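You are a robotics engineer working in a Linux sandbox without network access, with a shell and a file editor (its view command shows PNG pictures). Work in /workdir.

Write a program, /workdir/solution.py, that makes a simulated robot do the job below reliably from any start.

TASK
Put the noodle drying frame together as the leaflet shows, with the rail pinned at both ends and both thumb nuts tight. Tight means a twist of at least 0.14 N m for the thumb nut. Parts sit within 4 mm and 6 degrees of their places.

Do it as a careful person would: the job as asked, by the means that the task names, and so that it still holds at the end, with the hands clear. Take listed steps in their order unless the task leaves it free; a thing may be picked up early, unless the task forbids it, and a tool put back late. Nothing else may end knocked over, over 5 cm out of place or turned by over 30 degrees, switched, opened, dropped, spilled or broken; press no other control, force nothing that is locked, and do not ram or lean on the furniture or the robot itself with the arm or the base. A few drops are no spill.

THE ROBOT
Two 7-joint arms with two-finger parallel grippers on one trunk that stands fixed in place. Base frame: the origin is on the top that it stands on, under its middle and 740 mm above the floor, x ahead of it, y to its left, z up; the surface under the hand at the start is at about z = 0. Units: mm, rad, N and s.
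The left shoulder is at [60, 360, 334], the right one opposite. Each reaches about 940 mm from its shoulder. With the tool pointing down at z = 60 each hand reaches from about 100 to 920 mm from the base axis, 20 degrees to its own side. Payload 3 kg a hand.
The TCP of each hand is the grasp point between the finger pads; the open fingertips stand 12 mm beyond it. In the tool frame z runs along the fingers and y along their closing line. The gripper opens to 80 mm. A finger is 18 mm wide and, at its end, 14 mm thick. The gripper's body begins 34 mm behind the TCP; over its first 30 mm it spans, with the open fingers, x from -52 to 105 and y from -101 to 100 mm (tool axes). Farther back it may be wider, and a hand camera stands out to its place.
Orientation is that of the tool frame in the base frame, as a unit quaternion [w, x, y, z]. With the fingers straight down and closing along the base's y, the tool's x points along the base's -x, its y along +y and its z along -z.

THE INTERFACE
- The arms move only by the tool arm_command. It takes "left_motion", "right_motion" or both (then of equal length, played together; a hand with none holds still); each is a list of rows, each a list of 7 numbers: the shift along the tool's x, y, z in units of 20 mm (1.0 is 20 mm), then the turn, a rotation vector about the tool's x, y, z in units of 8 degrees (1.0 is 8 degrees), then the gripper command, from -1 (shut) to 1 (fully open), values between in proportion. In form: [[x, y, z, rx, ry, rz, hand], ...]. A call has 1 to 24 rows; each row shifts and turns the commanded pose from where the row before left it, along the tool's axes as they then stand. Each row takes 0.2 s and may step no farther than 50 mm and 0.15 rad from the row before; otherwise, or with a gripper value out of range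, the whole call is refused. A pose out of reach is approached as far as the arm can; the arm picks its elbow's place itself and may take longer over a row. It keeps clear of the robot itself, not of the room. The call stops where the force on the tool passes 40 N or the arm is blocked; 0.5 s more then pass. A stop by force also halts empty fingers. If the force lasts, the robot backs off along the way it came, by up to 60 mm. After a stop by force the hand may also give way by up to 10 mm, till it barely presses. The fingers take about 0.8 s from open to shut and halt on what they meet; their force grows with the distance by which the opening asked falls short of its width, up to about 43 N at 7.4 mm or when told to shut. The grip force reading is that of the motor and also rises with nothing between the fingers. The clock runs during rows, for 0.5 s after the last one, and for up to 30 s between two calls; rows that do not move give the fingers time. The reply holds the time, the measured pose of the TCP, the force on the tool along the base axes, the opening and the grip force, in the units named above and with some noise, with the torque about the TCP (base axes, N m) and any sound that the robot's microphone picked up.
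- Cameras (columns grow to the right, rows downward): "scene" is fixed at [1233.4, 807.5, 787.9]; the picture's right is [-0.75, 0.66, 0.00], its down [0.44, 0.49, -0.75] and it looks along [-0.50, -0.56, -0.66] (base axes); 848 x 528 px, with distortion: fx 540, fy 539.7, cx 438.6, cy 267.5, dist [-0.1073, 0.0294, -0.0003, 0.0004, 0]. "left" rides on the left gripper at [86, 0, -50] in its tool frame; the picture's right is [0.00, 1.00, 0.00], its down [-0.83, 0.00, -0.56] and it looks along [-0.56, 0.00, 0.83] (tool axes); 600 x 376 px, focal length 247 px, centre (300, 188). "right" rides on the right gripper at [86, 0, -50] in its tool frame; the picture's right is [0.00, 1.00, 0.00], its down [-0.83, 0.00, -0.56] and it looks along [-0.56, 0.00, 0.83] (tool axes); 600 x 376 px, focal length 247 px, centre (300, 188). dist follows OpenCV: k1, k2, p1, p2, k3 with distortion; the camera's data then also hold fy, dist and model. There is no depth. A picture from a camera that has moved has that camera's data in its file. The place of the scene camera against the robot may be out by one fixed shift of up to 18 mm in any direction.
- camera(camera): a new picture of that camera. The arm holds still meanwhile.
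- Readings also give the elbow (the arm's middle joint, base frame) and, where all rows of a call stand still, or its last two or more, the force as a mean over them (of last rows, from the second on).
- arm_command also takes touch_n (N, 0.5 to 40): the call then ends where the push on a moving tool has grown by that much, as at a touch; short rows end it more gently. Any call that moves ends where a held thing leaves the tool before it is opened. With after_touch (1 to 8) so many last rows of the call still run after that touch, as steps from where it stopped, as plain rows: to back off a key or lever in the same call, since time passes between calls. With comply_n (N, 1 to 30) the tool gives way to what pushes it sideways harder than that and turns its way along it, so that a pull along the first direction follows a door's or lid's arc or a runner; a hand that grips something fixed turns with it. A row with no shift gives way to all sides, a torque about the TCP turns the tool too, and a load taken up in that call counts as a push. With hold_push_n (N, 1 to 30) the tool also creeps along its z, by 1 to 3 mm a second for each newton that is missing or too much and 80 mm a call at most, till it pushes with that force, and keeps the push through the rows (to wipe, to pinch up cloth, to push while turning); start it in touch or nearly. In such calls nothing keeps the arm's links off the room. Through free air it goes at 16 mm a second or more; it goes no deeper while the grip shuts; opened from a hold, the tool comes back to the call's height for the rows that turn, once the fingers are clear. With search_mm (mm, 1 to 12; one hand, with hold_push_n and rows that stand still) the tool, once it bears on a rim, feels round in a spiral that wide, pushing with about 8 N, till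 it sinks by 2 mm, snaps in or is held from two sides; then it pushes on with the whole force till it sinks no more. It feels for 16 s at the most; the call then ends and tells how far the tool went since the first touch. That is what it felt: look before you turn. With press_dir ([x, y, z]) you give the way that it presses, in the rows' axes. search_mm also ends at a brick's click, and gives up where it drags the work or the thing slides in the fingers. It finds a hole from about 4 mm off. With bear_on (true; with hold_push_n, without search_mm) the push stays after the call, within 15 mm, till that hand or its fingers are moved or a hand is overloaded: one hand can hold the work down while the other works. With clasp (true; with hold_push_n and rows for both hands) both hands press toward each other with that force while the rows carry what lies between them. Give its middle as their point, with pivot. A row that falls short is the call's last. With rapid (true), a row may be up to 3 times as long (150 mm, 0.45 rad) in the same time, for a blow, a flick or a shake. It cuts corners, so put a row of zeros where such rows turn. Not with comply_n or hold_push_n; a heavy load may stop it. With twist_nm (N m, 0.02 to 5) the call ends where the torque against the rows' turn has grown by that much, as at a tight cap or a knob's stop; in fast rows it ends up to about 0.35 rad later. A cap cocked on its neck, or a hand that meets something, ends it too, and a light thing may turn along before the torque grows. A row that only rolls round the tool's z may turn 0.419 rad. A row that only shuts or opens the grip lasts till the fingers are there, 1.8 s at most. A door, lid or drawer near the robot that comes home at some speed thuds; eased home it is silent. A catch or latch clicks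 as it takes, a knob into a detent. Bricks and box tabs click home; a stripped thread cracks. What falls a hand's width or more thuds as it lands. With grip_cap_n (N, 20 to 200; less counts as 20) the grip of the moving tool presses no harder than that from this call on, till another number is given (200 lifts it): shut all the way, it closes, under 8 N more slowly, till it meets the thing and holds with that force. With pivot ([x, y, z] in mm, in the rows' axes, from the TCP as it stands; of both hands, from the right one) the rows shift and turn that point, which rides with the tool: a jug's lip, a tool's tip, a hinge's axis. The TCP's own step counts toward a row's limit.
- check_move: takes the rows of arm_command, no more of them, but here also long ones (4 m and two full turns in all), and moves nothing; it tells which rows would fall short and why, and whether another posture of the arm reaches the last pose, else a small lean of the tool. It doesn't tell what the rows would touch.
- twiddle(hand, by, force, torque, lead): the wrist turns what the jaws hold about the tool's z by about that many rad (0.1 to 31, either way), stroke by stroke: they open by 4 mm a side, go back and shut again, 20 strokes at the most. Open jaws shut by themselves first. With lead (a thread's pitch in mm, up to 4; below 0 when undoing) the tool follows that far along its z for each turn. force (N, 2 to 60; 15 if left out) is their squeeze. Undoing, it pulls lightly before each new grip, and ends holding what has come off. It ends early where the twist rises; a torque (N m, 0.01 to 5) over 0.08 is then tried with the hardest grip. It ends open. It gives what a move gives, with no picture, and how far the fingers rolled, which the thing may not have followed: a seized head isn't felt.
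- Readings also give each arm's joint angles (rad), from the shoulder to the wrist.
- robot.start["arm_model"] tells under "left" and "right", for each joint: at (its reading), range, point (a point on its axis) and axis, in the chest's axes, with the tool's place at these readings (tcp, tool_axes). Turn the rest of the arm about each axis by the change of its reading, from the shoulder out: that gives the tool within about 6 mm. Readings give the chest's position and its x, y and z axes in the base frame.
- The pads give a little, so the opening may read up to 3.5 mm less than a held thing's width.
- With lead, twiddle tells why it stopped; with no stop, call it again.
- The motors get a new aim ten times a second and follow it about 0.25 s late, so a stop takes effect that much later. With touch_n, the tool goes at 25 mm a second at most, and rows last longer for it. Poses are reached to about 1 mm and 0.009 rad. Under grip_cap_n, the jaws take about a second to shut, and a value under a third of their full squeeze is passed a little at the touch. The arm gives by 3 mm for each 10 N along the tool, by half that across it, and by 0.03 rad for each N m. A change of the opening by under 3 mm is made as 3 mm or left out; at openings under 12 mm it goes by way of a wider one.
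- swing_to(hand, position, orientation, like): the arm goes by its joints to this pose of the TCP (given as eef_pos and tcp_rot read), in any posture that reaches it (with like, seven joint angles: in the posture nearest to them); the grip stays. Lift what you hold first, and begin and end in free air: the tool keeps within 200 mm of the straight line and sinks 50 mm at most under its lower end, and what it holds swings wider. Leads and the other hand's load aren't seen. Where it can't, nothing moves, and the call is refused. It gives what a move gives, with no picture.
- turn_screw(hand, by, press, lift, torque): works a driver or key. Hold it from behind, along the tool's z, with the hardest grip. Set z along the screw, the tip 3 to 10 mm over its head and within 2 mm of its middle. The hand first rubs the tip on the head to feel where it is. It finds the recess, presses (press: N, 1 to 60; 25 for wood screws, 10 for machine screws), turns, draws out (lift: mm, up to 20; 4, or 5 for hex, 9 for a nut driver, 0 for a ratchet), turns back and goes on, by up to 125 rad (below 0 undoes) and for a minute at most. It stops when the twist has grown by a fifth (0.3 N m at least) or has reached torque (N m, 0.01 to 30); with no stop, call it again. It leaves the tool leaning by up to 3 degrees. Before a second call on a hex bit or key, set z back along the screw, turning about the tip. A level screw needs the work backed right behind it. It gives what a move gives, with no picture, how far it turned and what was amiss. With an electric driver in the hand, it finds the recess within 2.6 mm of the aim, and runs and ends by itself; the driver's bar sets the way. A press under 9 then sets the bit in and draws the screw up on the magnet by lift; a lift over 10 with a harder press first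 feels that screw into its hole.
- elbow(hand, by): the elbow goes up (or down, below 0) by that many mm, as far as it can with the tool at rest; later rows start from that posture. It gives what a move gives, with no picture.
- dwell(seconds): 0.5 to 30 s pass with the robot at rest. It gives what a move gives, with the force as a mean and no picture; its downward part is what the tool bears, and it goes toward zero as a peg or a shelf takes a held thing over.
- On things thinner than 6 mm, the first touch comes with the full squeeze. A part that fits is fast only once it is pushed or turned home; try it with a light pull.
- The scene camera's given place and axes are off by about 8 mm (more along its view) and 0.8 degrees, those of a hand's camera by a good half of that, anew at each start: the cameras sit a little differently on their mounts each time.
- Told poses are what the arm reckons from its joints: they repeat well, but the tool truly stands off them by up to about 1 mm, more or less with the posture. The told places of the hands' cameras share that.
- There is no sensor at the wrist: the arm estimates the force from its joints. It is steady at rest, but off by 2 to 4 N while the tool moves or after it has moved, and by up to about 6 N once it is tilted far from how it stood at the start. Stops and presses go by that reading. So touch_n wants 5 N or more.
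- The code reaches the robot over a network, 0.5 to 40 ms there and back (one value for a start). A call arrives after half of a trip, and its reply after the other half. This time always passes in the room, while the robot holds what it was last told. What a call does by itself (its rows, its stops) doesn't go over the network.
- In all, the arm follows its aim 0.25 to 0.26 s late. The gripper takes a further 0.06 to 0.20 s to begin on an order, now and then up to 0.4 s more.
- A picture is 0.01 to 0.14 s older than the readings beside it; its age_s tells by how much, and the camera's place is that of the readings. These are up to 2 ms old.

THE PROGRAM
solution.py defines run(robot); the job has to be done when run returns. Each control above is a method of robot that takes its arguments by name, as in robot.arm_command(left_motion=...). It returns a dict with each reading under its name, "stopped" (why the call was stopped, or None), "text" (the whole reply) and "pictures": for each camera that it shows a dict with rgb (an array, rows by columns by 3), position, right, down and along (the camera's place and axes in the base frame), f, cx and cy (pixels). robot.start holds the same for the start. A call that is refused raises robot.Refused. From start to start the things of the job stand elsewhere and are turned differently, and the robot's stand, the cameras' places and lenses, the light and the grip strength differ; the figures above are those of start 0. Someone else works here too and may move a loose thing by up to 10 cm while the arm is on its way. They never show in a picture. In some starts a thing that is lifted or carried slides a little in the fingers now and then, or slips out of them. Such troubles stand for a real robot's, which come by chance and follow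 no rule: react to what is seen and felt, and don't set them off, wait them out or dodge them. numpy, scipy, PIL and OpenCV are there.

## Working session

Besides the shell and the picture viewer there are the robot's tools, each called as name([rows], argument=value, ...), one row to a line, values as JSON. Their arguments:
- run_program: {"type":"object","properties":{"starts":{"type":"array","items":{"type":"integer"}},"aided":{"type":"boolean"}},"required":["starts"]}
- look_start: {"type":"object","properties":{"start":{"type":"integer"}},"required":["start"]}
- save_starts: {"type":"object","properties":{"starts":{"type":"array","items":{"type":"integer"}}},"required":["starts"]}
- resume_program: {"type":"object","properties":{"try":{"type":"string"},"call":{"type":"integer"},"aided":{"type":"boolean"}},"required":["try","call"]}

Start 0 reads:
time: 0.0
left_eef_pos: [575.5, 239.7, 353.6]
left_tcp_rot: [0.0, 0.0, 1.0, 0.0]
left_ft_force: [0.0, 0.0, 0.0]
left_moment: [0.0, 0.0, 0.0]
left_finger_gap: 79.9
left_finger_force: 0.1
left_joint angles: [0.143, -0.07, 0.084, 2.096, 0.007, 1.117, 0.223]
left_elbow: [118.0, 344.9, 655.0]
right_eef_pos: [583.4, -199.4, 340.7]
right_tcp_rot: [0.0, -0.004, 1.0, -0.002]
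right_ft_force: [0.0, 0.0, 0.0]
right_moment: [0.0, 0.0, 0.0]
right_finger_gap: 79.9
right_finger_force: 0.1
right_joint angles: [0.216, -0.007, 0.082, 2.053, -0.003, 1.096, 0.293]
right_elbow: [137.0, -335.9, 651.1]
chest position: [0.2, 0.1, 334.1]
chest axes: [[1.0, 0.0, 0.0], [0.0, 1.0, 0.0], [0.0, 0.0, 1.0]]
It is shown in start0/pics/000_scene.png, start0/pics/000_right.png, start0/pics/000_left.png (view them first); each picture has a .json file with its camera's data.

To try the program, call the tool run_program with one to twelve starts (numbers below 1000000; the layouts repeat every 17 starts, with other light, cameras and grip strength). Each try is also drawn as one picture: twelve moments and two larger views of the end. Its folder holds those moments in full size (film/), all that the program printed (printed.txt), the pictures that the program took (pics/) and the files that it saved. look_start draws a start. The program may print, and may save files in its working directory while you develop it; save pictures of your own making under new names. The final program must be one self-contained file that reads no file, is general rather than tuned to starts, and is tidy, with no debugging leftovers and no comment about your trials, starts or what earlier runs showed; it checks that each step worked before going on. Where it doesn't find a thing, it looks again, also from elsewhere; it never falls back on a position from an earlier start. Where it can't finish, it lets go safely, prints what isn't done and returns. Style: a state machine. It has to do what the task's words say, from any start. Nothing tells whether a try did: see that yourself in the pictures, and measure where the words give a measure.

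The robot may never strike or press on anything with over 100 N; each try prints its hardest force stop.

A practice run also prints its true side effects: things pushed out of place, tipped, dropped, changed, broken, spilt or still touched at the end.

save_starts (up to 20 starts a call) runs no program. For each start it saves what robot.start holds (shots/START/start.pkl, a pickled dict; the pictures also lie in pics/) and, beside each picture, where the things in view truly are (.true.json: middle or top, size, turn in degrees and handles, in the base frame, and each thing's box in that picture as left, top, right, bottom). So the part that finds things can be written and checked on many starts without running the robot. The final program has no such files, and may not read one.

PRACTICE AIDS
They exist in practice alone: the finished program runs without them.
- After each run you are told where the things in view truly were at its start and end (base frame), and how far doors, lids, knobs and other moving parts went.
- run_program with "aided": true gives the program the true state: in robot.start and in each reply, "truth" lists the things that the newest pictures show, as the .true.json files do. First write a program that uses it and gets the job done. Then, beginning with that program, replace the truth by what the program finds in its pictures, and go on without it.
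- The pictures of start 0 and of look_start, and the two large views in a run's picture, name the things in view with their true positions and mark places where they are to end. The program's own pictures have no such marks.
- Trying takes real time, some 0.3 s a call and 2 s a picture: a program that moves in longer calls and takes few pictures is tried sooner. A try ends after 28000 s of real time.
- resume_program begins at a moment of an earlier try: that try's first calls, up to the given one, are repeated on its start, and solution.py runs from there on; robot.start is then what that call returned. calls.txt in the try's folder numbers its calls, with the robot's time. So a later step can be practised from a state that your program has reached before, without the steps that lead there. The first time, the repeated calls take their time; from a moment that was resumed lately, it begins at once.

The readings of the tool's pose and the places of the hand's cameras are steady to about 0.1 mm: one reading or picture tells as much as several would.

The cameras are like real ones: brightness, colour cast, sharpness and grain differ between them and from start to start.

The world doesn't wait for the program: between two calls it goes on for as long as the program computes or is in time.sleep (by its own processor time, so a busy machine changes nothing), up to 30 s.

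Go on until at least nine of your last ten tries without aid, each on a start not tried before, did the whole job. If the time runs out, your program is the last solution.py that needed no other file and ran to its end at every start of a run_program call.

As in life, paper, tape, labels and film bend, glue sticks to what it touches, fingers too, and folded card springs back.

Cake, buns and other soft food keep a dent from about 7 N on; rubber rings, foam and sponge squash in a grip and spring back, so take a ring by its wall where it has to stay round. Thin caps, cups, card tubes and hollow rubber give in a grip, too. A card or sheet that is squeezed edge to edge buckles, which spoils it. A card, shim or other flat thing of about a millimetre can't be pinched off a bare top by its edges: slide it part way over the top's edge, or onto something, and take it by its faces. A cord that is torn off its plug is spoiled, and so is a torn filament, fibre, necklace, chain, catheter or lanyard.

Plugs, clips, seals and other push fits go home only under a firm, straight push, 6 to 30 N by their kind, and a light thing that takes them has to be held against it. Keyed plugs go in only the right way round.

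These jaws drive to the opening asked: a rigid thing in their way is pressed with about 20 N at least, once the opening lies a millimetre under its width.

```bash
cd /workdir; ls -laR . | head -50; cat start0/pics/*.json; nproc; free -g; python3 -V
```

```text
.:
total 16
drwxr-xr-x  4 agent agent 4096 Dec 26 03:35 .
drwxr-xr-x 22 root  root  4096 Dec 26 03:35 ..
drwxr-xr-x  2 agent agent 4096 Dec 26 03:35 pics
drwxr-xr-x  3 agent agent 4096 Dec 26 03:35 start0

./pics:
total 8
drwxr-xr-x 2 agent agent 4096 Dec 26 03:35 .
drwxr-xr-x 4 agent agent 4096 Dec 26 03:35 ..

./start0:
total 12
drwxr-xr-x 3 agent agent 4096 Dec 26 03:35 .
drwxr-xr-x 4 agent agent 4096 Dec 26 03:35 ..
drwxr-xr-x 2 agent agent 4096 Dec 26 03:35 pics

./start0/pics:
total 1544
drwxr-xr-x 2 agent agent   4096 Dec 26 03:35 .
drwxr-xr-x 3 agent agent   4096 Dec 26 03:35 ..
-rw-r--r-- 1 agent agent    192 Jan  1  1970 000_left.json
-rw-r--r-- 1 agent agent 345059 Jan  1  1970 000_left.png
-rw-r--r-- 1 agent agent    193 Jan  1  1970 000_right.json
-rw-r--r-- 1 agent agent 416721 Jan  1  1970 000_right.png
-rw-r--r-- 1 agent agent    275 Jan  1  1970 000_scene.json
-rw-r--r-- 1 agent agent 794314 Jan  1  1970 000_scene.png
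{"position": [489.6, 239.4, 404.1], "right": [-0.0015, 1.0, 0.0007], "down": [0.8281, 0.0009, 0.5606], "along": [0.5606, 0.0015, -0.8281], "f": 246.6, "cx": 300.0, "cy": 188.0, "age_s": 0.048}{"position": [496.7, -200.0, 390.7], "right": [-0.0081, 1.0, -0.0032], "down": [0.8279, 0.0084, 0.5608], "along": [0.5608, 0.0019, -0.828], "f": 246.6, "cx": 300.0, "cy": 188.0, "age_s": 0.052}{"position": [1233.4, 807.5, 787.9], "right": [-0.7476, 0.6641, 0.0], "down": [0.4367, 0.4916, -0.7534], "along": [-0.5003, -0.5633, -0.6576], "f": 540.0, "cx": 438.6, "cy": 267.5, "fy": 539.7, "dist": [-0.1073, 0.0294, -0.0003, 0.0004, 0], "model": "radial", "age_s": 0.024}2
               total        used        free      shared  buff/cache   available
Mem:               3           0           3           0           0           3
Swap:              0           0           0
Python 3.13.15
```

View /workdir/start0/pics/000_scene.png

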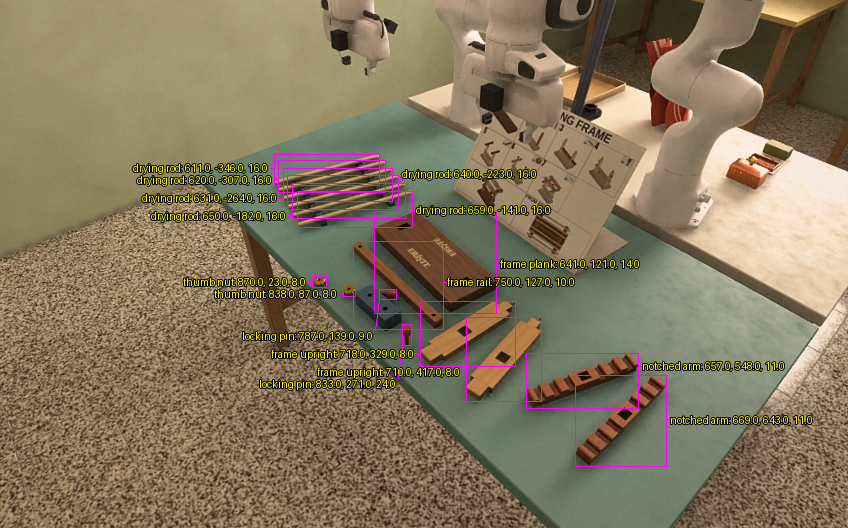

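View /workdir/start0/pics/000_right.png

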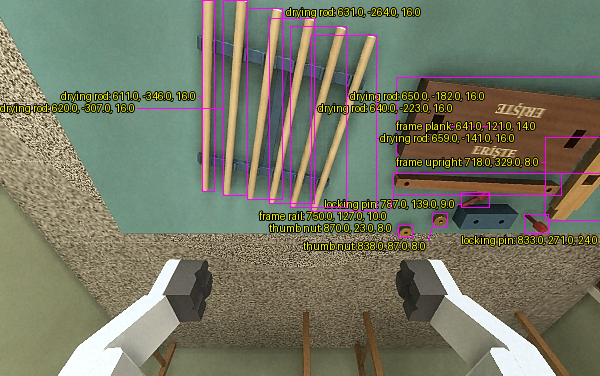

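View /workdir/start0/pics/000_left.png

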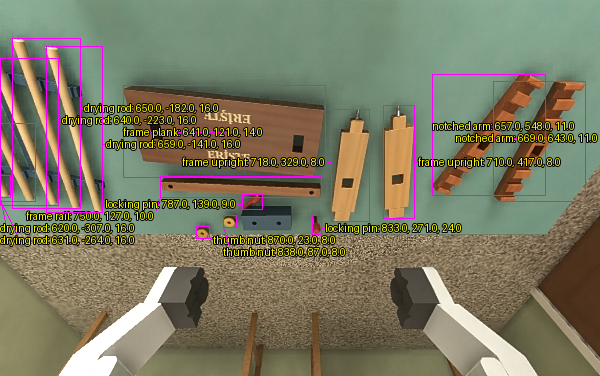

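save_starts(starts=[0,1,2,3,4,5,6,7,8,9,10,11,12,13,14,15,16])

```text
shots/0: start.pkl, pics/000_scene.true.json, pics/000_right.true.json, pics/000_left.true.json
shots/1: start.pkl, pics/000_scene.true.json, pics/000_right.true.json, pics/000_left.true.json
shots/2: start.pkl, pics/000_scene.true.json, pics/000_right.true.json, pics/000_left.true.json
shots/3: start.pkl, pics/000_scene.true.json, pics/000_right.true.json, pics/000_left.true.json
shots/4: start.pkl, pics/000_scene.true.json, pics/000_right.true.json, pics/000_left.true.json
shots/5: start.pkl, pics/000_scene.true.json, pics/000_right.true.json, pics/000_left.true.json
shots/6: start.pkl, pics/000_scene.true.json, pics/000_right.true.json, pics/000_left.true.json
shots/7: start.pkl, pics/000_scene.true.json, pics/000_right.true.json, pics/000_left.true.json
shots/8: start.pkl, pics/000_scene.true.json, pics/000_right.true.json, pics/000_left.true.json
shots/9: start.pkl, pics/000_scene.true.json, pics/000_right.true.json, pics/000_left.true.json
shots/10: start.pkl, pics/000_scene.true.json, pics/000_right.true.json, pics/000_left.true.json
shots/11: start.pkl, pics/000_scene.true.json, pics/000_right.true.json, pics/000_left.true.json
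shots/12: start.pkl, pics/000_scene.true.json, pics/000_right.true.json, pics/000_left.true.json
shots/13: start.pkl, pics/000_scene.true.json, pics/000_right.true.json, pics/000_left.true.json
shots/14: start.pkl, pics/000_scene.true.json, pics/000_right.true.json, pics/000_left.true.json
shots/15: start.pkl, pics/000_scene.true.json, pics/000_right.true.json, pics/000_left.true.json
shots/16: start.pkl, pics/000_scene.true.json, pics/000_right.true.json, pics/000_left.true.json
```

look_start(start=1)

```text
time: 0.0
left_eef_pos: [504.3, 262.9, 316.8]
left_tcp_rot: [0.001, 0.001, 1.0, 0.0]
left_ft_force: [0.0, 0.0, 0.0]
left_moment: [0.0, 0.0, 0.0]
left_finger_gap: 80.1
left_finger_force: 0.1
left_joint angles: [0.101, -0.262, 0.108, 2.4, 0.033, 1.0, 0.188]
left_elbow: [56.0, 351.0, 659.9]
right_eef_pos: [493.3, -179.5, 298.5]
right_tcp_rot: [0.0, 0.0, 1.0, 0.0]
right_ft_force: [0.0, 0.0, 0.0]
right_moment: [0.0, 0.0, 0.0]
right_finger_gap: 80.1
right_finger_force: 0.1
right_joint angles: [-0.08, -0.216, 0.463, 2.379, 0.117, 0.96, 0.305]
right_elbow: [67.1, -324.1, 659.0]
chest position: [0.1, 0.1, 334.0]
chest axes: [[1.0, 0.0, 0.0], [0.0, 1.0, 0.0], [0.0, 0.0, 1.0]]
pictures: runs/002_start1/pics/000_scene.png, runs/002_start1/pics/000_right.png, runs/002_start1/pics/000_left.png
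```

```bash
cd /workdir; ls -R shots/0 runs; cat shots/0/pics/000_scene.true.json | python3 -m json.tool --compact | head -c 9000; python3 -c "
import pickle
s=pickle.load(open('shots/0/start.pkl','rb'))
for k,v in s.items():
    if k!='pictures': print(k,v)
    else:
        for c in v: print(c,{a:(b if a!='rgb' else b.shape) for a,b in v[c].items()})
"
```

```text
runs:
002_start1

runs/002_start1:
pics

runs/002_start1/pics:
000_left.json
000_left.png
000_right.json
000_right.png
000_scene.json
000_scene.png

shots/0:
pics
start.pkl

shots/0/pics:
000_left.json
000_left.png
000_left.true.json
000_right.json
000_right.png
000_right.true.json
000_scene.json
000_scene.png
000_scene.true.json
{"time_s":0.0,"things":[{"name":"frame plank","centre":[641.0,121.0,14.0],"size":[300.0,120.0,28.0],"yaw":84.0,"tilt":0,"foot_top_z":[0.0,28.0],"box":[374,211,496,313]},{"name":"frame upright","centre":[718.0,329.0,8.0],"size":[16.0,46.0,232.0],"yaw":1.0,"tilt":90,"foot_top_z":[0.0,16.0],"box":[420,301,515,366]},{"name":"notched arm","centre":[669.0,643.0,11.0],"size":[28.0,216.0,22.0],"yaw":90.0,"tilt":0,"foot_top_z":[0.0,22.0],"box":[575,375,666,466]},{"name":"locking pin","centre":[787.0,139.0,9.0],"size":[18.0,18.0,48.0],"yaw":-140.0,"tilt":90,"foot_top_z":[-2.0,19.0],"box":[379,289,396,299]},{"name":"frame upright","centre":[710.0,417.0,8.0],"size":[16.0,46.0,232.0],"yaw":14.0,"tilt":90,"foot_top_z":[0.0,16.0],"box":[466,317,541,401]},{"name":"notched arm","centre":[657.0,548.0,11.0],"size":[28.0,216.0,22.0],"yaw":70.0,"tilt":0,"foot_top_z":[0.0,22.0],"box":[526,353,638,408]},{"name":"locking pin","centre":[833.0,271.0,24.0],"size":[18.0,18.0,48.0],"yaw":-141.0,"tilt":0,"foot_top_z":[0.0,48.0],"box":[402,324,411,345]},{"name":"frame rail","centre":[750.0,127.0,10.0],"size":[304.0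,20.0,20.0],"yaw":87.0,"tilt":0,"foot_top_z":[0.0,20.0],"box":[353,241,443,329]},{"name":"drying rod","centre":[611.0,-346.0,16.0],"size":[300.0,12.0,12.0],"yaw":167.0,"tilt":11,"foot_top_z":[9.0,23.0],"box":[274,154,379,185]},{"name":"drying rod","centre":[620.0,-307.0,16.0],"size":[300.0,12.0,12.0],"yaw":167.0,"tilt":11,"foot_top_z":[9.0,23.0],"box":[278,160,385,192]},{"name":"drying rod","centre":[631.0,-264.0,16.0],"size":[300.0,12.0,12.0],"yaw":167.0,"tilt":11,"foot_top_z":[9.0,23.0],"box":[283,168,392,201]},{"name":"drying rod","centre":[640.0,-223.0,16.0],"size":[300.0,12.0,12.0],"yaw":167.0,"tilt":11,"foot_top_z":[9.0,23.0],"box":[287,175,398,209]},{"name":"drying rod","centre":[650.0,-182.0,16.0],"size":[300.0,12.0,12.0],"yaw":167.0,"tilt":11,"foot_top_z":[9.0,23.0],"box":[292,183,405,218]},{"name":"drying rod","centre":[659.0,-141.0,16.0],"size":[300.0,12.0,12.0],"yaw":167.0,"tilt":11,"foot_top_z":[9.0,23.0],"box":[297,191,412,227]},{"name":"thumb nut","centre":[870.0,23.0,8.0],"size":[25.0,25.0,16.0],"yaw":16.0,"tilt":0,"foot_top_z":[0.0,16.0],"box":[312,276,326,287]},{"name":"thumb nut","centre":[838.0,87.0,8.0],"size":[25.0,25.0,16.0],"yaw":0.0,"tilt":0,"foot_top_z":[0.0,16.0],"box":[343,285,355,296]}]}
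stopped None
text time: 0.0
left_eef_pos: [575.5, 239.7, 353.6]
left_tcp_rot: [0.0, 0.0, 1.0, 0.0]
left_ft_force: [0.0, 0.0, 0.0]
left_moment: [0.0, 0.0, 0.0]
left_finger_gap: 79.9
left_finger_force: 0.1
left_joint angles: [0.143, -0.07, 0.084, 2.096, 0.007, 1.117, 0.223]
left_elbow: [118.0, 344.9, 655.0]
right_eef_pos: [583.4, -199.4, 340.7]
right_tcp_rot: [0.0, -0.004, 1.0, -0.002]
right_ft_force: [0.0, 0.0, 0.0]
right_moment: [0.0, 0.0, 0.0]
right_finger_gap: 79.9
right_finger_force: 0.1
right_joint angles: [0.216, -0.007, 0.082, 2.053, -0.003, 1.096, 0.293]
right_elbow: [137.0, -335.9, 651.1]
chest position: [0.2, 0.1, 334.1]
chest axes: [[1.0, 0.0, 0.0], [0.0, 1.0, 0.0], [0.0, 0.0, 1.0]]
time 0.0
left_eef_pos [575.5, 239.7, 353.6]
left_tcp_rot [0.0, 0.0, 1.0, 0.0]
left_ft_force [0.0, 0.0, 0.0]
left_moment [0.0, 0.0, 0.0]
left_finger_gap 79.9
left_finger_force 0.1
left_joint angles [0.143, -0.07, 0.084, 2.096, 0.007, 1.117, 0.223]
left_elbow [118.0, 344.9, 655.0]
right_eef_pos [583.4, -199.4, 340.7]
right_tcp_rot [0.0, -0.004, 1.0, -0.002]
right_ft_force [0.0, 0.0, 0.0]
right_moment [0.0, 0.0, 0.0]
right_finger_gap 79.9
right_finger_force 0.1
right_joint angles [0.216, -0.007, 0.082, 2.053, -0.003, 1.096, 0.293]
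right_elbow [137.0, -335.9, 651.1]
chest position [0.2, 0.1, 334.1]
chest axes [[1.0, 0.0, 0.0], [0.0, 1.0, 0.0], [0.0, 0.0, 1.0]]
scene {'position': array([1233.4,  807.5,  787.9]), 'right': array([-0.7476,  0.6641,  0.    ]), 'down': array([ 0.4367,  0.4916, -0.7534]), 'along': array([-0.5003, -0.5633, -0.6576]), 'f': 540.0, 'cx': 438.6, 'cy': 267.5, 'fy': 539.7, 'dist': array([-0.1073,  0.0294, -0.0003,  0.0004,  0.    ]), 'model': 'radial', 'age_s': 0.024, 'rgb': (528, 848, 3)}
right {'position': array([ 496.7, -200. ,  390.7]), 'right': array([-0.0081,  1.    , -0.0032]), 'down': array([0.8279, 0.0084, 0.5608]), 'along': array([ 0.5608,  0.0019, -0.828 ]), 'f': 246.6, 'cx': 300.0, 'cy': 188.0, 'age_s': 0.052, 'rgb': (376, 600, 3)}
left {'position': array([489.6, 239.4, 404.1]), 'right': array([-1.5e-03,  1.0e+00,  7.0e-04]), 'down': array([0.8281, 0.0009, 0.5606]), 'along': array([ 0.5606,  0.0015, -0.8281]), 'f': 246.6, 'cx': 300.0, 'cy': 188.0, 'age_s': 0.048, 'rgb': (376, 600, 3)}
arm_model {'left': {'at': [0.14312, -0.07051, 0.08412, 2.09544, 0.00646, 1.11701, 0.2241], 'range': [[-2.86234, 2.86234], [-1.72788, 1.72788], [-2.86234, 2.86234], [0.10472, 3.03687], [-2.86234, 2.86234], [-0.57596, 3.12414], [-3.64774, 2.07694]], 'point': [[60.0, 360.0, 0.0], [60.0, 360.0, 0.0], [38.0, 363.2, 315.3], [118.2, 344.6, 321.0], [489.7, 259.3, 226.6], [489.7, 259.3, 226.6], [575.5, 239.8, 119.6]], 'axis': [[0.0, 0.0, -1.0], [0.1427, 0.9898, 0.0], [0.0697, -0.01, -0.9975], [0.2251, 0.9743, 0.0059], [-0.8761, 0.1997, 0.4389], [0.2223, 0.975, 0.0001], [0.0005, -0.0002, 1.0]], 'slides': [False, False, False, False, False, False, False], 'tcp': [575.4, 239.8, 19.6], 'tool_axes': [[-1.0, 0.0001, 0.0005], [0.0001, 1.0, 0.0002], [-0.0005, 0.0002, -1.0]]}, 'right': {'at': [0.2159, -0.00611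, 0.08273, 2.05268, -0.00367, 1.09642, 0.29374], 'range': [[-2.86234, 2.86234], [-1.72788, 1.72788], [-2.86234, 2.86234], [0.10472, 3.03687], [-2.86234, 2.86234], [-0.57596, 3.12414], [-3.64774, 2.07694]], 'point': [[60.0, -360.0, 0.0], [60.0, -360.0, 0.0], [58.1, -360.4, 316.0], [136.9, -336.2, 316.5], [499.3, -224.7, 214.0], [499.3, -224.7, 214.0], [583.4, -199.1, 106.9]], 'axis': [[0.0, 0.0, 1.0], [-0.2142, 0.9768, 0.0], [-0.006, -0.0013, 1.0], [-0.2941, 0.9558, -0.0005], [0.8497, 0.2612, -0.458], [-0.2957, 0.9553, -0.0037], [-0.0002, -0.004, -1.0]], 'slides': [False, False, False, False, False, False, False], 'tcp': [583.4, -199.5, 6.9], 'tool_axes': [[-1.0, -0.0065, 0.0003], [-0.0065, 1.0, -0.004], [-0.0002, -0.004, -1.0]]}}
```

View /workdir/runs/002_start1/pics/000_scene.png

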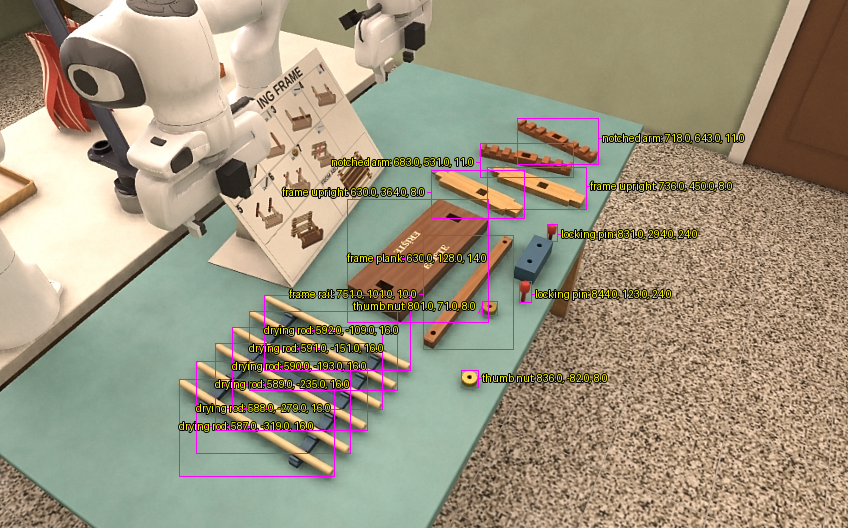

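```bash
cd /workdir; mkdir -p v; cat > mont.py <<'E'
import pickle,sys,numpy as np
from PIL import Image
def load(i): return pickle.load(open(f'shots/{i}/start.pkl','rb'))
for name,ids in (('a',range(0,6)),('b',range(6,12)),('c',range(12,17))):
    W=Image.new('RGB',(848*2,528*3))
    for k,i in enumerate(ids):
        W.paste(Image.fromarray(load(i)['pictures']['scene']['rgb']),((k%2)*848,(k//2)*528))
    W.save(f'v/scenes_{name}.png')
E
python3 mont.py
python3 - <<'E'
import json,pickle
for i in range(17):
    d={}
    for c in ('scene','left','right'):
        for t in json.load(open(f'/workdir/shots/{i}/pics/000_{c}.true.json'))['things']:
            d[(t['name'],tuple(t['centre']))]=t
    s=pickle.load(open(f'/workdir/shots/{i}/start.pkl','rb'))
    print('---',i,s['pictures']['scene']['position'],s['left_eef_pos'],s['right_eef_pos'],s['chest position'])
    seen=0
    for k in sorted(d):
        t=d[k]
        if t['name']=='drying rod':
            seen+=1
            if seen not in(1,6): continue
        print('  ',t['name'],[int(x) for x in t['centre']],[int(x) for x in t['size']] if i<3 or 1 else '',t['yaw'],t['tilt'])
E
```

```text
--- 0 [1233.4  807.5  787.9] [575.5, 239.7, 353.6] [583.4, -199.4, 340.7] [0.2, 0.1, 334.1]
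   drying rod [611, -346, 16] [300, 12, 12] 167.0 11
   drying rod [659, -141, 16] [300, 12, 12] 167.0 11
   frame plank [641, 121, 14] [300, 120, 28] 84.0 0
   frame rail [750, 127, 10] [304, 20, 20] 87.0 0
   frame upright [710, 417, 8] [16, 46, 232] 14.0 90
   frame upright [718, 329, 8] [16, 46, 232] 1.0 90
   locking pin [787, 139, 9] [18, 18, 48] -140.0 90
   locking pin [833, 271, 24] [18, 18, 48] -141.0 0
   notched arm [657, 548, 11] [28, 216, 22] 70.0 0
   notched arm [669, 643, 11] [28, 216, 22] 90.0 0
   thumb nut [838, 87, 8] [25, 25, 16] 0.0 0
   thumb nut [870, 23, 8] [25, 25, 16] 16.0 0
--- 1 [1054.9 -594.3  819. ] [504.3, 262.9, 316.8] [493.3, -179.5, 298.5] [0.1, 0.1, 334.0]
   drying rod [587, -319, 16] [300, 12, 12] 179.0 11
   drying rod [592, -109, 16] [300, 12, 12] 179.0 11
   frame plank [630, 128, 14] [300, 120, 28] 84.0 0
   frame rail [751, 101, 10] [304, 20, 20] 87.0 0
   frame upright [630, 364, 8] [16, 46, 232] -6.0 90
   frame upright [736, 450, 8] [16, 46, 232] 1.0 90
   locking pin [831, 294, 24] [18, 18, 48] -75.0 0
   locking pin [844, 123, 24] [18, 18, 48] -23.0 0
   notched arm [683, 531, 11] [28, 216, 22] 98.0 0
   notched arm [718, 643, 11] [28, 216, 22] -103.0 0
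   thumb nut [801, 71, 8] [25, 25, 16] -14.0 0
   thumb nut [836, -82, 8] [25, 25, 16] 78.0 0
--- 2 [1289.8  568.5  860.2] [627.4, 285.7, 319.9] [580.1, -227.5, 273.1] [0.0, -0.0, 334.1]
   drying rod [691, -308, 16] [300, 12, 12] 175.0 11
   drying rod [711, -99, 16] [300, 12, 12] 175.0 11
   frame plank [645, 156, 14] [300, 120, 28] 82.0 0
   frame rail [762, 149, 10] [304, 20, 20] 87.0 0
   frame upright [690, 448, 8] [16, 46, 232] 3.0 90
   frame upright [691, 377, 8] [16, 46, 232] 0.0 90
   locking pin [817, 202, 26] [18, 18, 48] 90.0 0
   locking pin [850, 311, 24] [18, 18, 48] 171.0 0
   notched arm [617, 631, 11] [28, 216, 22] 87.0 0
   notched arm [739, 521, 11] [28, 216, 22] -87.0 0
   thumb nut [747, -43, 8] [25, 25, 16] -110.0 0
   thumb nut [833, 67, 8] [25, 25, 16] -143.0 0
--- 3 [1019.2 -607.6  857.9] [480.9, 234.8, 319.3] [500.2, -164.3, 290.3] [0.0, -0.1, 334.1]
   drying rod [635, -354, 16] [300, 12, 12] 167.0 11
   drying rod [681, -149, 16] [300, 12, 12] 167.0 11
   frame plank [563, 115, 14] [300, 120, 28] -94.0 0
   frame rail [729, 111, 10] [304, 20, 20] -94.0 0
   frame upright [705, 407, 8] [16, 46, 232] -1.0 90
   frame upright [735, 324, 8] [16, 46, 232] 4.0 90
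   locking pin [807, 256, 24] [18, 18, 48] 110.0 0
   locking pin [811, 72, 24] [18, 18, 48] -95.0 0
   notched arm [648, 491, 11] [28, 216, 22] 81.0 0
   notched arm [736, 644, 11] [28, 216, 22] -25.0 0
   thumb nut [814, -42, 8] [25, 25, 16] 158.0 0
   thumb nut [830, 15, 8] [25, 25, 16] -40.0 0
--- 4 [1097.3  558.   664.1] [632.1, 6.2, 281.1] [394.7, -347.3, 319.1] [-0.1, 0.0, 333.8]
   drying rod [420, -359, 16] [300, 12, 12] -179.0 11
   drying rod [425, -568, 16] [300, 12, 12] -179.0 11
   frame plank [385, -127, 14] [300, 120, 28] -84.0 0
   frame rail [502, -160, 10] [304, 20, 20] 90.0 0
   frame upright [439, 116, 8] [16, 46, 232] 13.0 90
   frame upright [447, 207, 8] [16, 46, 232] 6.0 90
   locking pin [519, 45, 24] [18, 18, 48] -21.0 0
   locking pin [598, 114, 24] [18, 18, 48] -104.0 0
   notched arm [288, 415, 11] [28, 216, 22] 105.0 0
   notched arm [420, 272, 11] [28, 216, 22] 90.0 0
   thumb nut [583, -216, 8] [25, 25, 16] 2.0 0
   thumb nut [584, -148, 8] [25, 25, 16] -72.0 0
--- 5 [1217.2  769.8  949.3] [597.9, 298.0, 326.3] [637.5, -259.4, 347.5] [-0.0, -0.1, 334.0]
   drying rod [646, -307, 16] [300, 12, 12] 169.0 11
   drying rod [687, -101, 16] [300, 12, 12] 169.0 11
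   frame plank [591, 135, 14] [300, 120, 28] 104.0 0
   frame rail [726, 143, 10] [304, 20, 20] 87.0 0
   frame upright [660, 474, 8] [16, 46, 232] 0.0 90
   frame upright [687, 360, 8] [16, 46, 232] 9.0 90
   locking pin [777, 270, 24] [18, 18, 48] 166.0 0
   locking pin [879, 316, 24] [18, 18, 48] -168.0 0
   notched arm [631, 707, 11] [28, 216, 22] -165.0 0
   notched arm [843, 459, 11] [28, 216, 22] -176.0 0
   thumb nut [778, 138, 8] [25, 25, 16] -87.0 0
   thumb nut [803, 59, 8] [25, 25, 16] 100.0 0
--- 6 [1276.8 -398.5  864. ] [506.1, 246.2, 290.9] [559.0, -136.2, 294.3] [0.1, -0.0, 333.9]
   drying rod [657, -324, 16] [300, 12, 12] 178.0 11
   drying rod [666, -114, 16] [300, 12, 12] 178.0 11
   frame plank [643, 164, 14] [300, 120, 28] 97.0 0
   frame rail [755, 142, 10] [304, 20, 20] 89.0 0
   frame upright [672, 366, 8] [16, 46, 232] 5.0 90
   frame upright [703, 453, 8] [16, 46, 232] -3.0 90
   locking pin [813, 303, 24] [18, 18, 48] 20.0 0
   locking pin [860, 127, 24] [18, 18, 48] 61.0 0
   notched arm [523, 675, 11] [28, 216, 22] -136.0 0
   notched arm [682, 545, 11] [28, 216, 22] 95.0 0
   thumb nut [806, 98, 8] [25, 25, 16] 103.0 0
   thumb nut [822, -23, 8] [25, 25, 16] 51.0 0
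--- 7 [1039.1 -548.7  741.8] [523.1, 319.0, 307.3] [558.0, -48.5, 290.8] [0.1, 0.0, 334.0]
   drying rod [660, -216, 16] [300, 12, 12] 164.0 11
   drying rod [720, -15, 16] [300, 12, 12] 164.0 11
   frame plank [642, 236, 14] [300, 120, 28] 95.0 0
   frame rail [743, 231, 10] [304, 20, 20] 89.0 0
   frame upright [663, 536, 8] [16, 46, 232] -1.0 90
   frame upright [706, 456, 8] [16, 46, 232] 8.0 90
   locking pin [834, 284, 26] [18, 18, 48] 88.0 0
   locking pin [850, 431, 24] [18, 18, 48] -169.0 0
   notched arm [563, 627, 11] [28, 216, 22] -87.0 0
   notched arm [743, 758, 11] [28, 216, 22] -51.0 0
   thumb nut [790, 115, 8] [25, 25, 16] 39.0 0
   thumb nut [833, 179, 8] [25, 25, 16] -165.0 0
--- 8 [1056.  -315.5  949.3] [302.9, 702.3, 284.1] [656.7, -199.4, 290.7] [0.1, -0.0, 333.9]
   drying rod [668, -5, 16] [300, 12, 12] -167.0 11
   drying rod [714, -210, 16] [300, 12, 12] -167.0 11
   frame plank [623, 222, 14] [300, 120, 28] 98.0 0
   frame rail [745, 251, 10] [304, 20, 20] 92.0 0
   frame upright [690, 470, 8] [16, 46, 232] 3.0 90
   frame upright [711, 539, 8] [16, 46, 232] 3.0 90
   locking pin [832, 237, 24] [18, 18, 48] 133.0 0
   locking pin [858, 438, 24] [18, 18, 48] 147.0 0
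   notched arm [619, 743, 11] [28, 216, 22] -86.0 0
   notched arm [649, 626, 11] [28, 216, 22] 88.0 0
   thumb nut [820, 77, 8] [25, 25, 16] -46.0 0
   thumb nut [860, 169, 8] [25, 25, 16] -103.0 0
--- 9 [1188.   686.2  953.7] [337.6, 675.0, 249.6] [547.9, -114.2, 287.8] [-0.0, -0.0, 334.0]
   drying rod [680, -93, 16] [300, 12, 12] -172.0 11
   drying rod [711, -301, 16] [300, 12, 12] -172.0 11
   frame plank [660, 153, 14] [300, 120, 28] -88.0 0
   frame rail [750, 150, 10] [304, 20, 20] 90.0 0
   frame upright [722, 441, 8] [16, 46, 232] 6.0 90
   frame upright [730, 363, 8] [16, 46, 232] 9.0 90
   locking pin [793, 221, 24] [18, 18, 48] -88.0 0
   locking pin [829, 216, 26] [18, 18, 48] 88.0 0
   notched arm [638, 688, 11] [28, 216, 22] -97.0 0
   notched arm [722, 567, 11] [28, 216, 22] -82.0 0
   thumb nut [791, 160, 8] [25, 25, 16] 80.0 0
   thumb nut [838, 78, 8] [25, 25, 16] 150.0 0
--- 10 [1053.8 -491.6  799.5] [572.7, 350.5, 264.8] [537.7, -156.0, 316.8] [0.0, 0.2, 334.1]
   drying rod [606, -9, 16] [300, 12, 12] -163.0 11
   drying rod [668, -209, 16] [300, 12, 12] -163.0 11
   frame plank [640, 273, 14] [300, 120, 28] 93.0 0
   frame rail [741, 250, 10] [304, 20, 20] 87.0 0
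   frame upright [658, 476, 8] [16, 46, 232] -2.0 90
   frame upright [698, 556, 8] [16, 46, 232] 6.0 90
   locking pin [834, 208, 24] [18, 18, 48] 168.0 0
   locking pin [871, 313, 24] [18, 18, 48] -140.0 0
   notched arm [680, 787, 11] [28, 216, 22] -85.0 0
   notched arm [725, 629, 11] [28, 216, 22] 98.0 0
   thumb nut [808, 156, 8] [25, 25, 16] -57.0 0
   thumb nut [834, 107, 8] [25, 25, 16] 89.0 0
--- 11 [1337.5 -391.2  841.4] [533.3, 285.9, 280.0] [652.2, -210.2, 310.6] [0.2, 0.0, 334.2]
   drying rod [673, -160, 16] [300, 12, 12] -168.0 11
   drying rod [718, -365, 16] [300, 12, 12] -168.0 11
   frame plank [647, 83, 14] [300, 120, 28] -86.0 0
   frame rail [750, 100, 10] [304, 20, 20] 90.0 0
   frame upright [642, 308, 8] [16, 46, 232] 0.0 90
   frame upright [757, 394, 8] [16, 46, 232] 3.0 90
   locking pin [787, 290, 24] [18, 18, 48] -64.0 0
   locking pin [849, 233, 26] [18, 18, 48] 106.0 4
   notched arm [669, 616, 11] [28, 216, 22] 43.0 0
   notched arm [753, 458, 11] [28, 216, 22] -89.0 0
   thumb nut [792, 96, 8] [25, 25, 16] 104.0 0
   thumb nut [840, -12, 8] [25, 25, 16] 130.0 0
--- 12 [1516.4 1132.8  907.5] [558.6, 260.5, 253.8] [532.1, -203.0, 276.2] [0.1, 0.1, 334.0]
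   drying rod [643, -86, 16] [300, 12, 12] -161.0 11
   drying rod [711, -284, 16] [300, 12, 12] -161.0 11
   frame plank [573, 166, 14] [300, 120, 28] -102.0 0
   frame rail [712, 152, 10] [304, 20, 20] 98.0 0
   frame upright [690, 448, 8] [16, 46, 232] 3.0 90
   frame upright [693, 375, 8] [16, 46, 232] 9.0 90
   locking pin [777, 228, 24] [18, 18, 48] -174.0 0
   locking pin [856, 272, 26] [18, 18, 48] -103.0 0
   notched arm [701, 713, 11] [28, 216, 22] 139.0 0
   notched arm [702, 519, 11] [28, 216, 22] 88.0 0
   thumb nut [778, 141, 8] [25, 25, 16] -17.0 0
   thumb nut [825, 0, 8] [25, 25, 16] -94.0 0
--- 13 [1225.8  893.7 1231.2] [499.3, 235.7, 261.0] [589.3, -197.2, 291.7] [0.1, -0.1, 334.1]
   drying rod [681, -325, 16] [300, 12, 12] 172.0 11
   drying rod [711, -118, 16] [300, 12, 12] 172.0 11
   frame plank [636, 103, 14] [300, 120, 28] 81.0 0
   frame rail [800, 100, 10] [304, 20, 20] 90.0 0
   frame upright [716, 415, 8] [16, 46, 232] -5.0 90
   frame upright [772, 321, 8] [16, 46, 232] 11.0 90
   locking pin [752, 237, 24] [18, 18, 48] -6.0 0
   locking pin [757, 119, 24] [18, 18, 48] -170.0 0
   notched arm [612, 532, 11] [28, 216, 22] -92.0 0
   notched arm [735, 643, 11] [28, 216, 22] -64.0 0
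   thumb nut [854, -29, 8] [25, 25, 16] -12.0 0
   thumb nut [893, 72, 8] [25, 25, 16] 74.0 0
--- 14 [1325.2  836.2  683.1] [575.4, 347.0, 256.1] [627.1, -254.0, 311.5] [0.0, 0.0, 334.0]
   drying rod [686, -85, 16] [300, 12, 12] -175.0 11
   drying rod [706, -294, 16] [300, 12, 12] -175.0 11
   frame plank [582, 142, 14] [300, 120, 28] 92.0 0
   frame rail [687, 142, 10] [304, 20, 20] 90.0 0
   frame upright [658, 458, 8] [16, 46, 232] 0.0 90
   frame upright [734, 365, 8] [16, 46, 232] -7.0 90
   locking pin [751, 210, 24] [18, 18, 48] -61.0 0
   locking pin [885, 132, 24] [18, 18, 48] -113.0 0
   notched arm [568, 539, 11] [28, 216, 22] 92.0 0
   notched arm [617, 662, 11] [28, 216, 22] 99.0 0
   thumb nut [776, 14, 8] [25, 25, 16] 101.0 0
   thumb nut [849, 68, 8] [25, 25, 16] -87.0 0
--- 15 [1288.4 -445.3 1210.6] [587.4, 315.0, 271.5] [542.8, -260.0, 327.0] [-0.1, -0.0, 334.1]
   drying rod [694, -350, 16] [300, 12, 12] 177.0 11
   drying rod [706, -140, 16] [300, 12, 12] 177.0 11
   frame plank [567, 77, 14] [300, 120, 28] 83.0 0
   frame rail [724, 66, 10] [304, 20, 20] 90.0 0
   frame upright [690, 277, 8] [16, 46, 232] 5.0 90
   frame upright [742, 365, 8] [16, 46, 232] 5.0 90
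   locking pin [801, 123, 26] [18, 18, 48] 63.0 3
   locking pin [832, 279, 24] [18, 18, 48] -2.0 0
   notched arm [714, 439, 11] [28, 216, 22] 88.0 0
   notched arm [754, 504, 11] [28, 216, 22] 99.0 0
   thumb nut [773, -54, 8] [25, 25, 16] -119.0 0
   thumb nut [827, -57, 8] [25, 25, 16] -59.0 0
--- 16 [1479.   925.2 1070.4] [516.0, 216.7, 333.5] [576.8, -156.0, 342.4] [-0.1, 0.0, 333.9]
   drying rod [649, -326, 16] [300, 12, 12] 178.0 11
   drying rod [656, -116, 16] [300, 12, 12] 178.0 11
   frame plank [597, 170, 14] [300, 120, 28] 77.0 0
   frame rail [750, 150, 10] [304, 20, 20] 90.0 0
   frame upright [675, 454, 8] [16, 46, 232] 5.0 90
   frame upright [739, 376, 8] [16, 46, 232] 6.0 90
   locking pin [787, 90, 24] [18, 18, 48] -112.0 0
   locking pin [803, 301, 24] [18, 18, 48] 145.0 0
   notched arm [730, 539, 11] [28, 216, 22] 92.0 0
   notched arm [742, 645, 11] [28, 216, 22] 120.0 0
   thumb nut [723, -43, 8] [25, 25, 16] -82.0 0
   thumb nut [836, 60, 8] [25, 25, 16] 5.0 0
```

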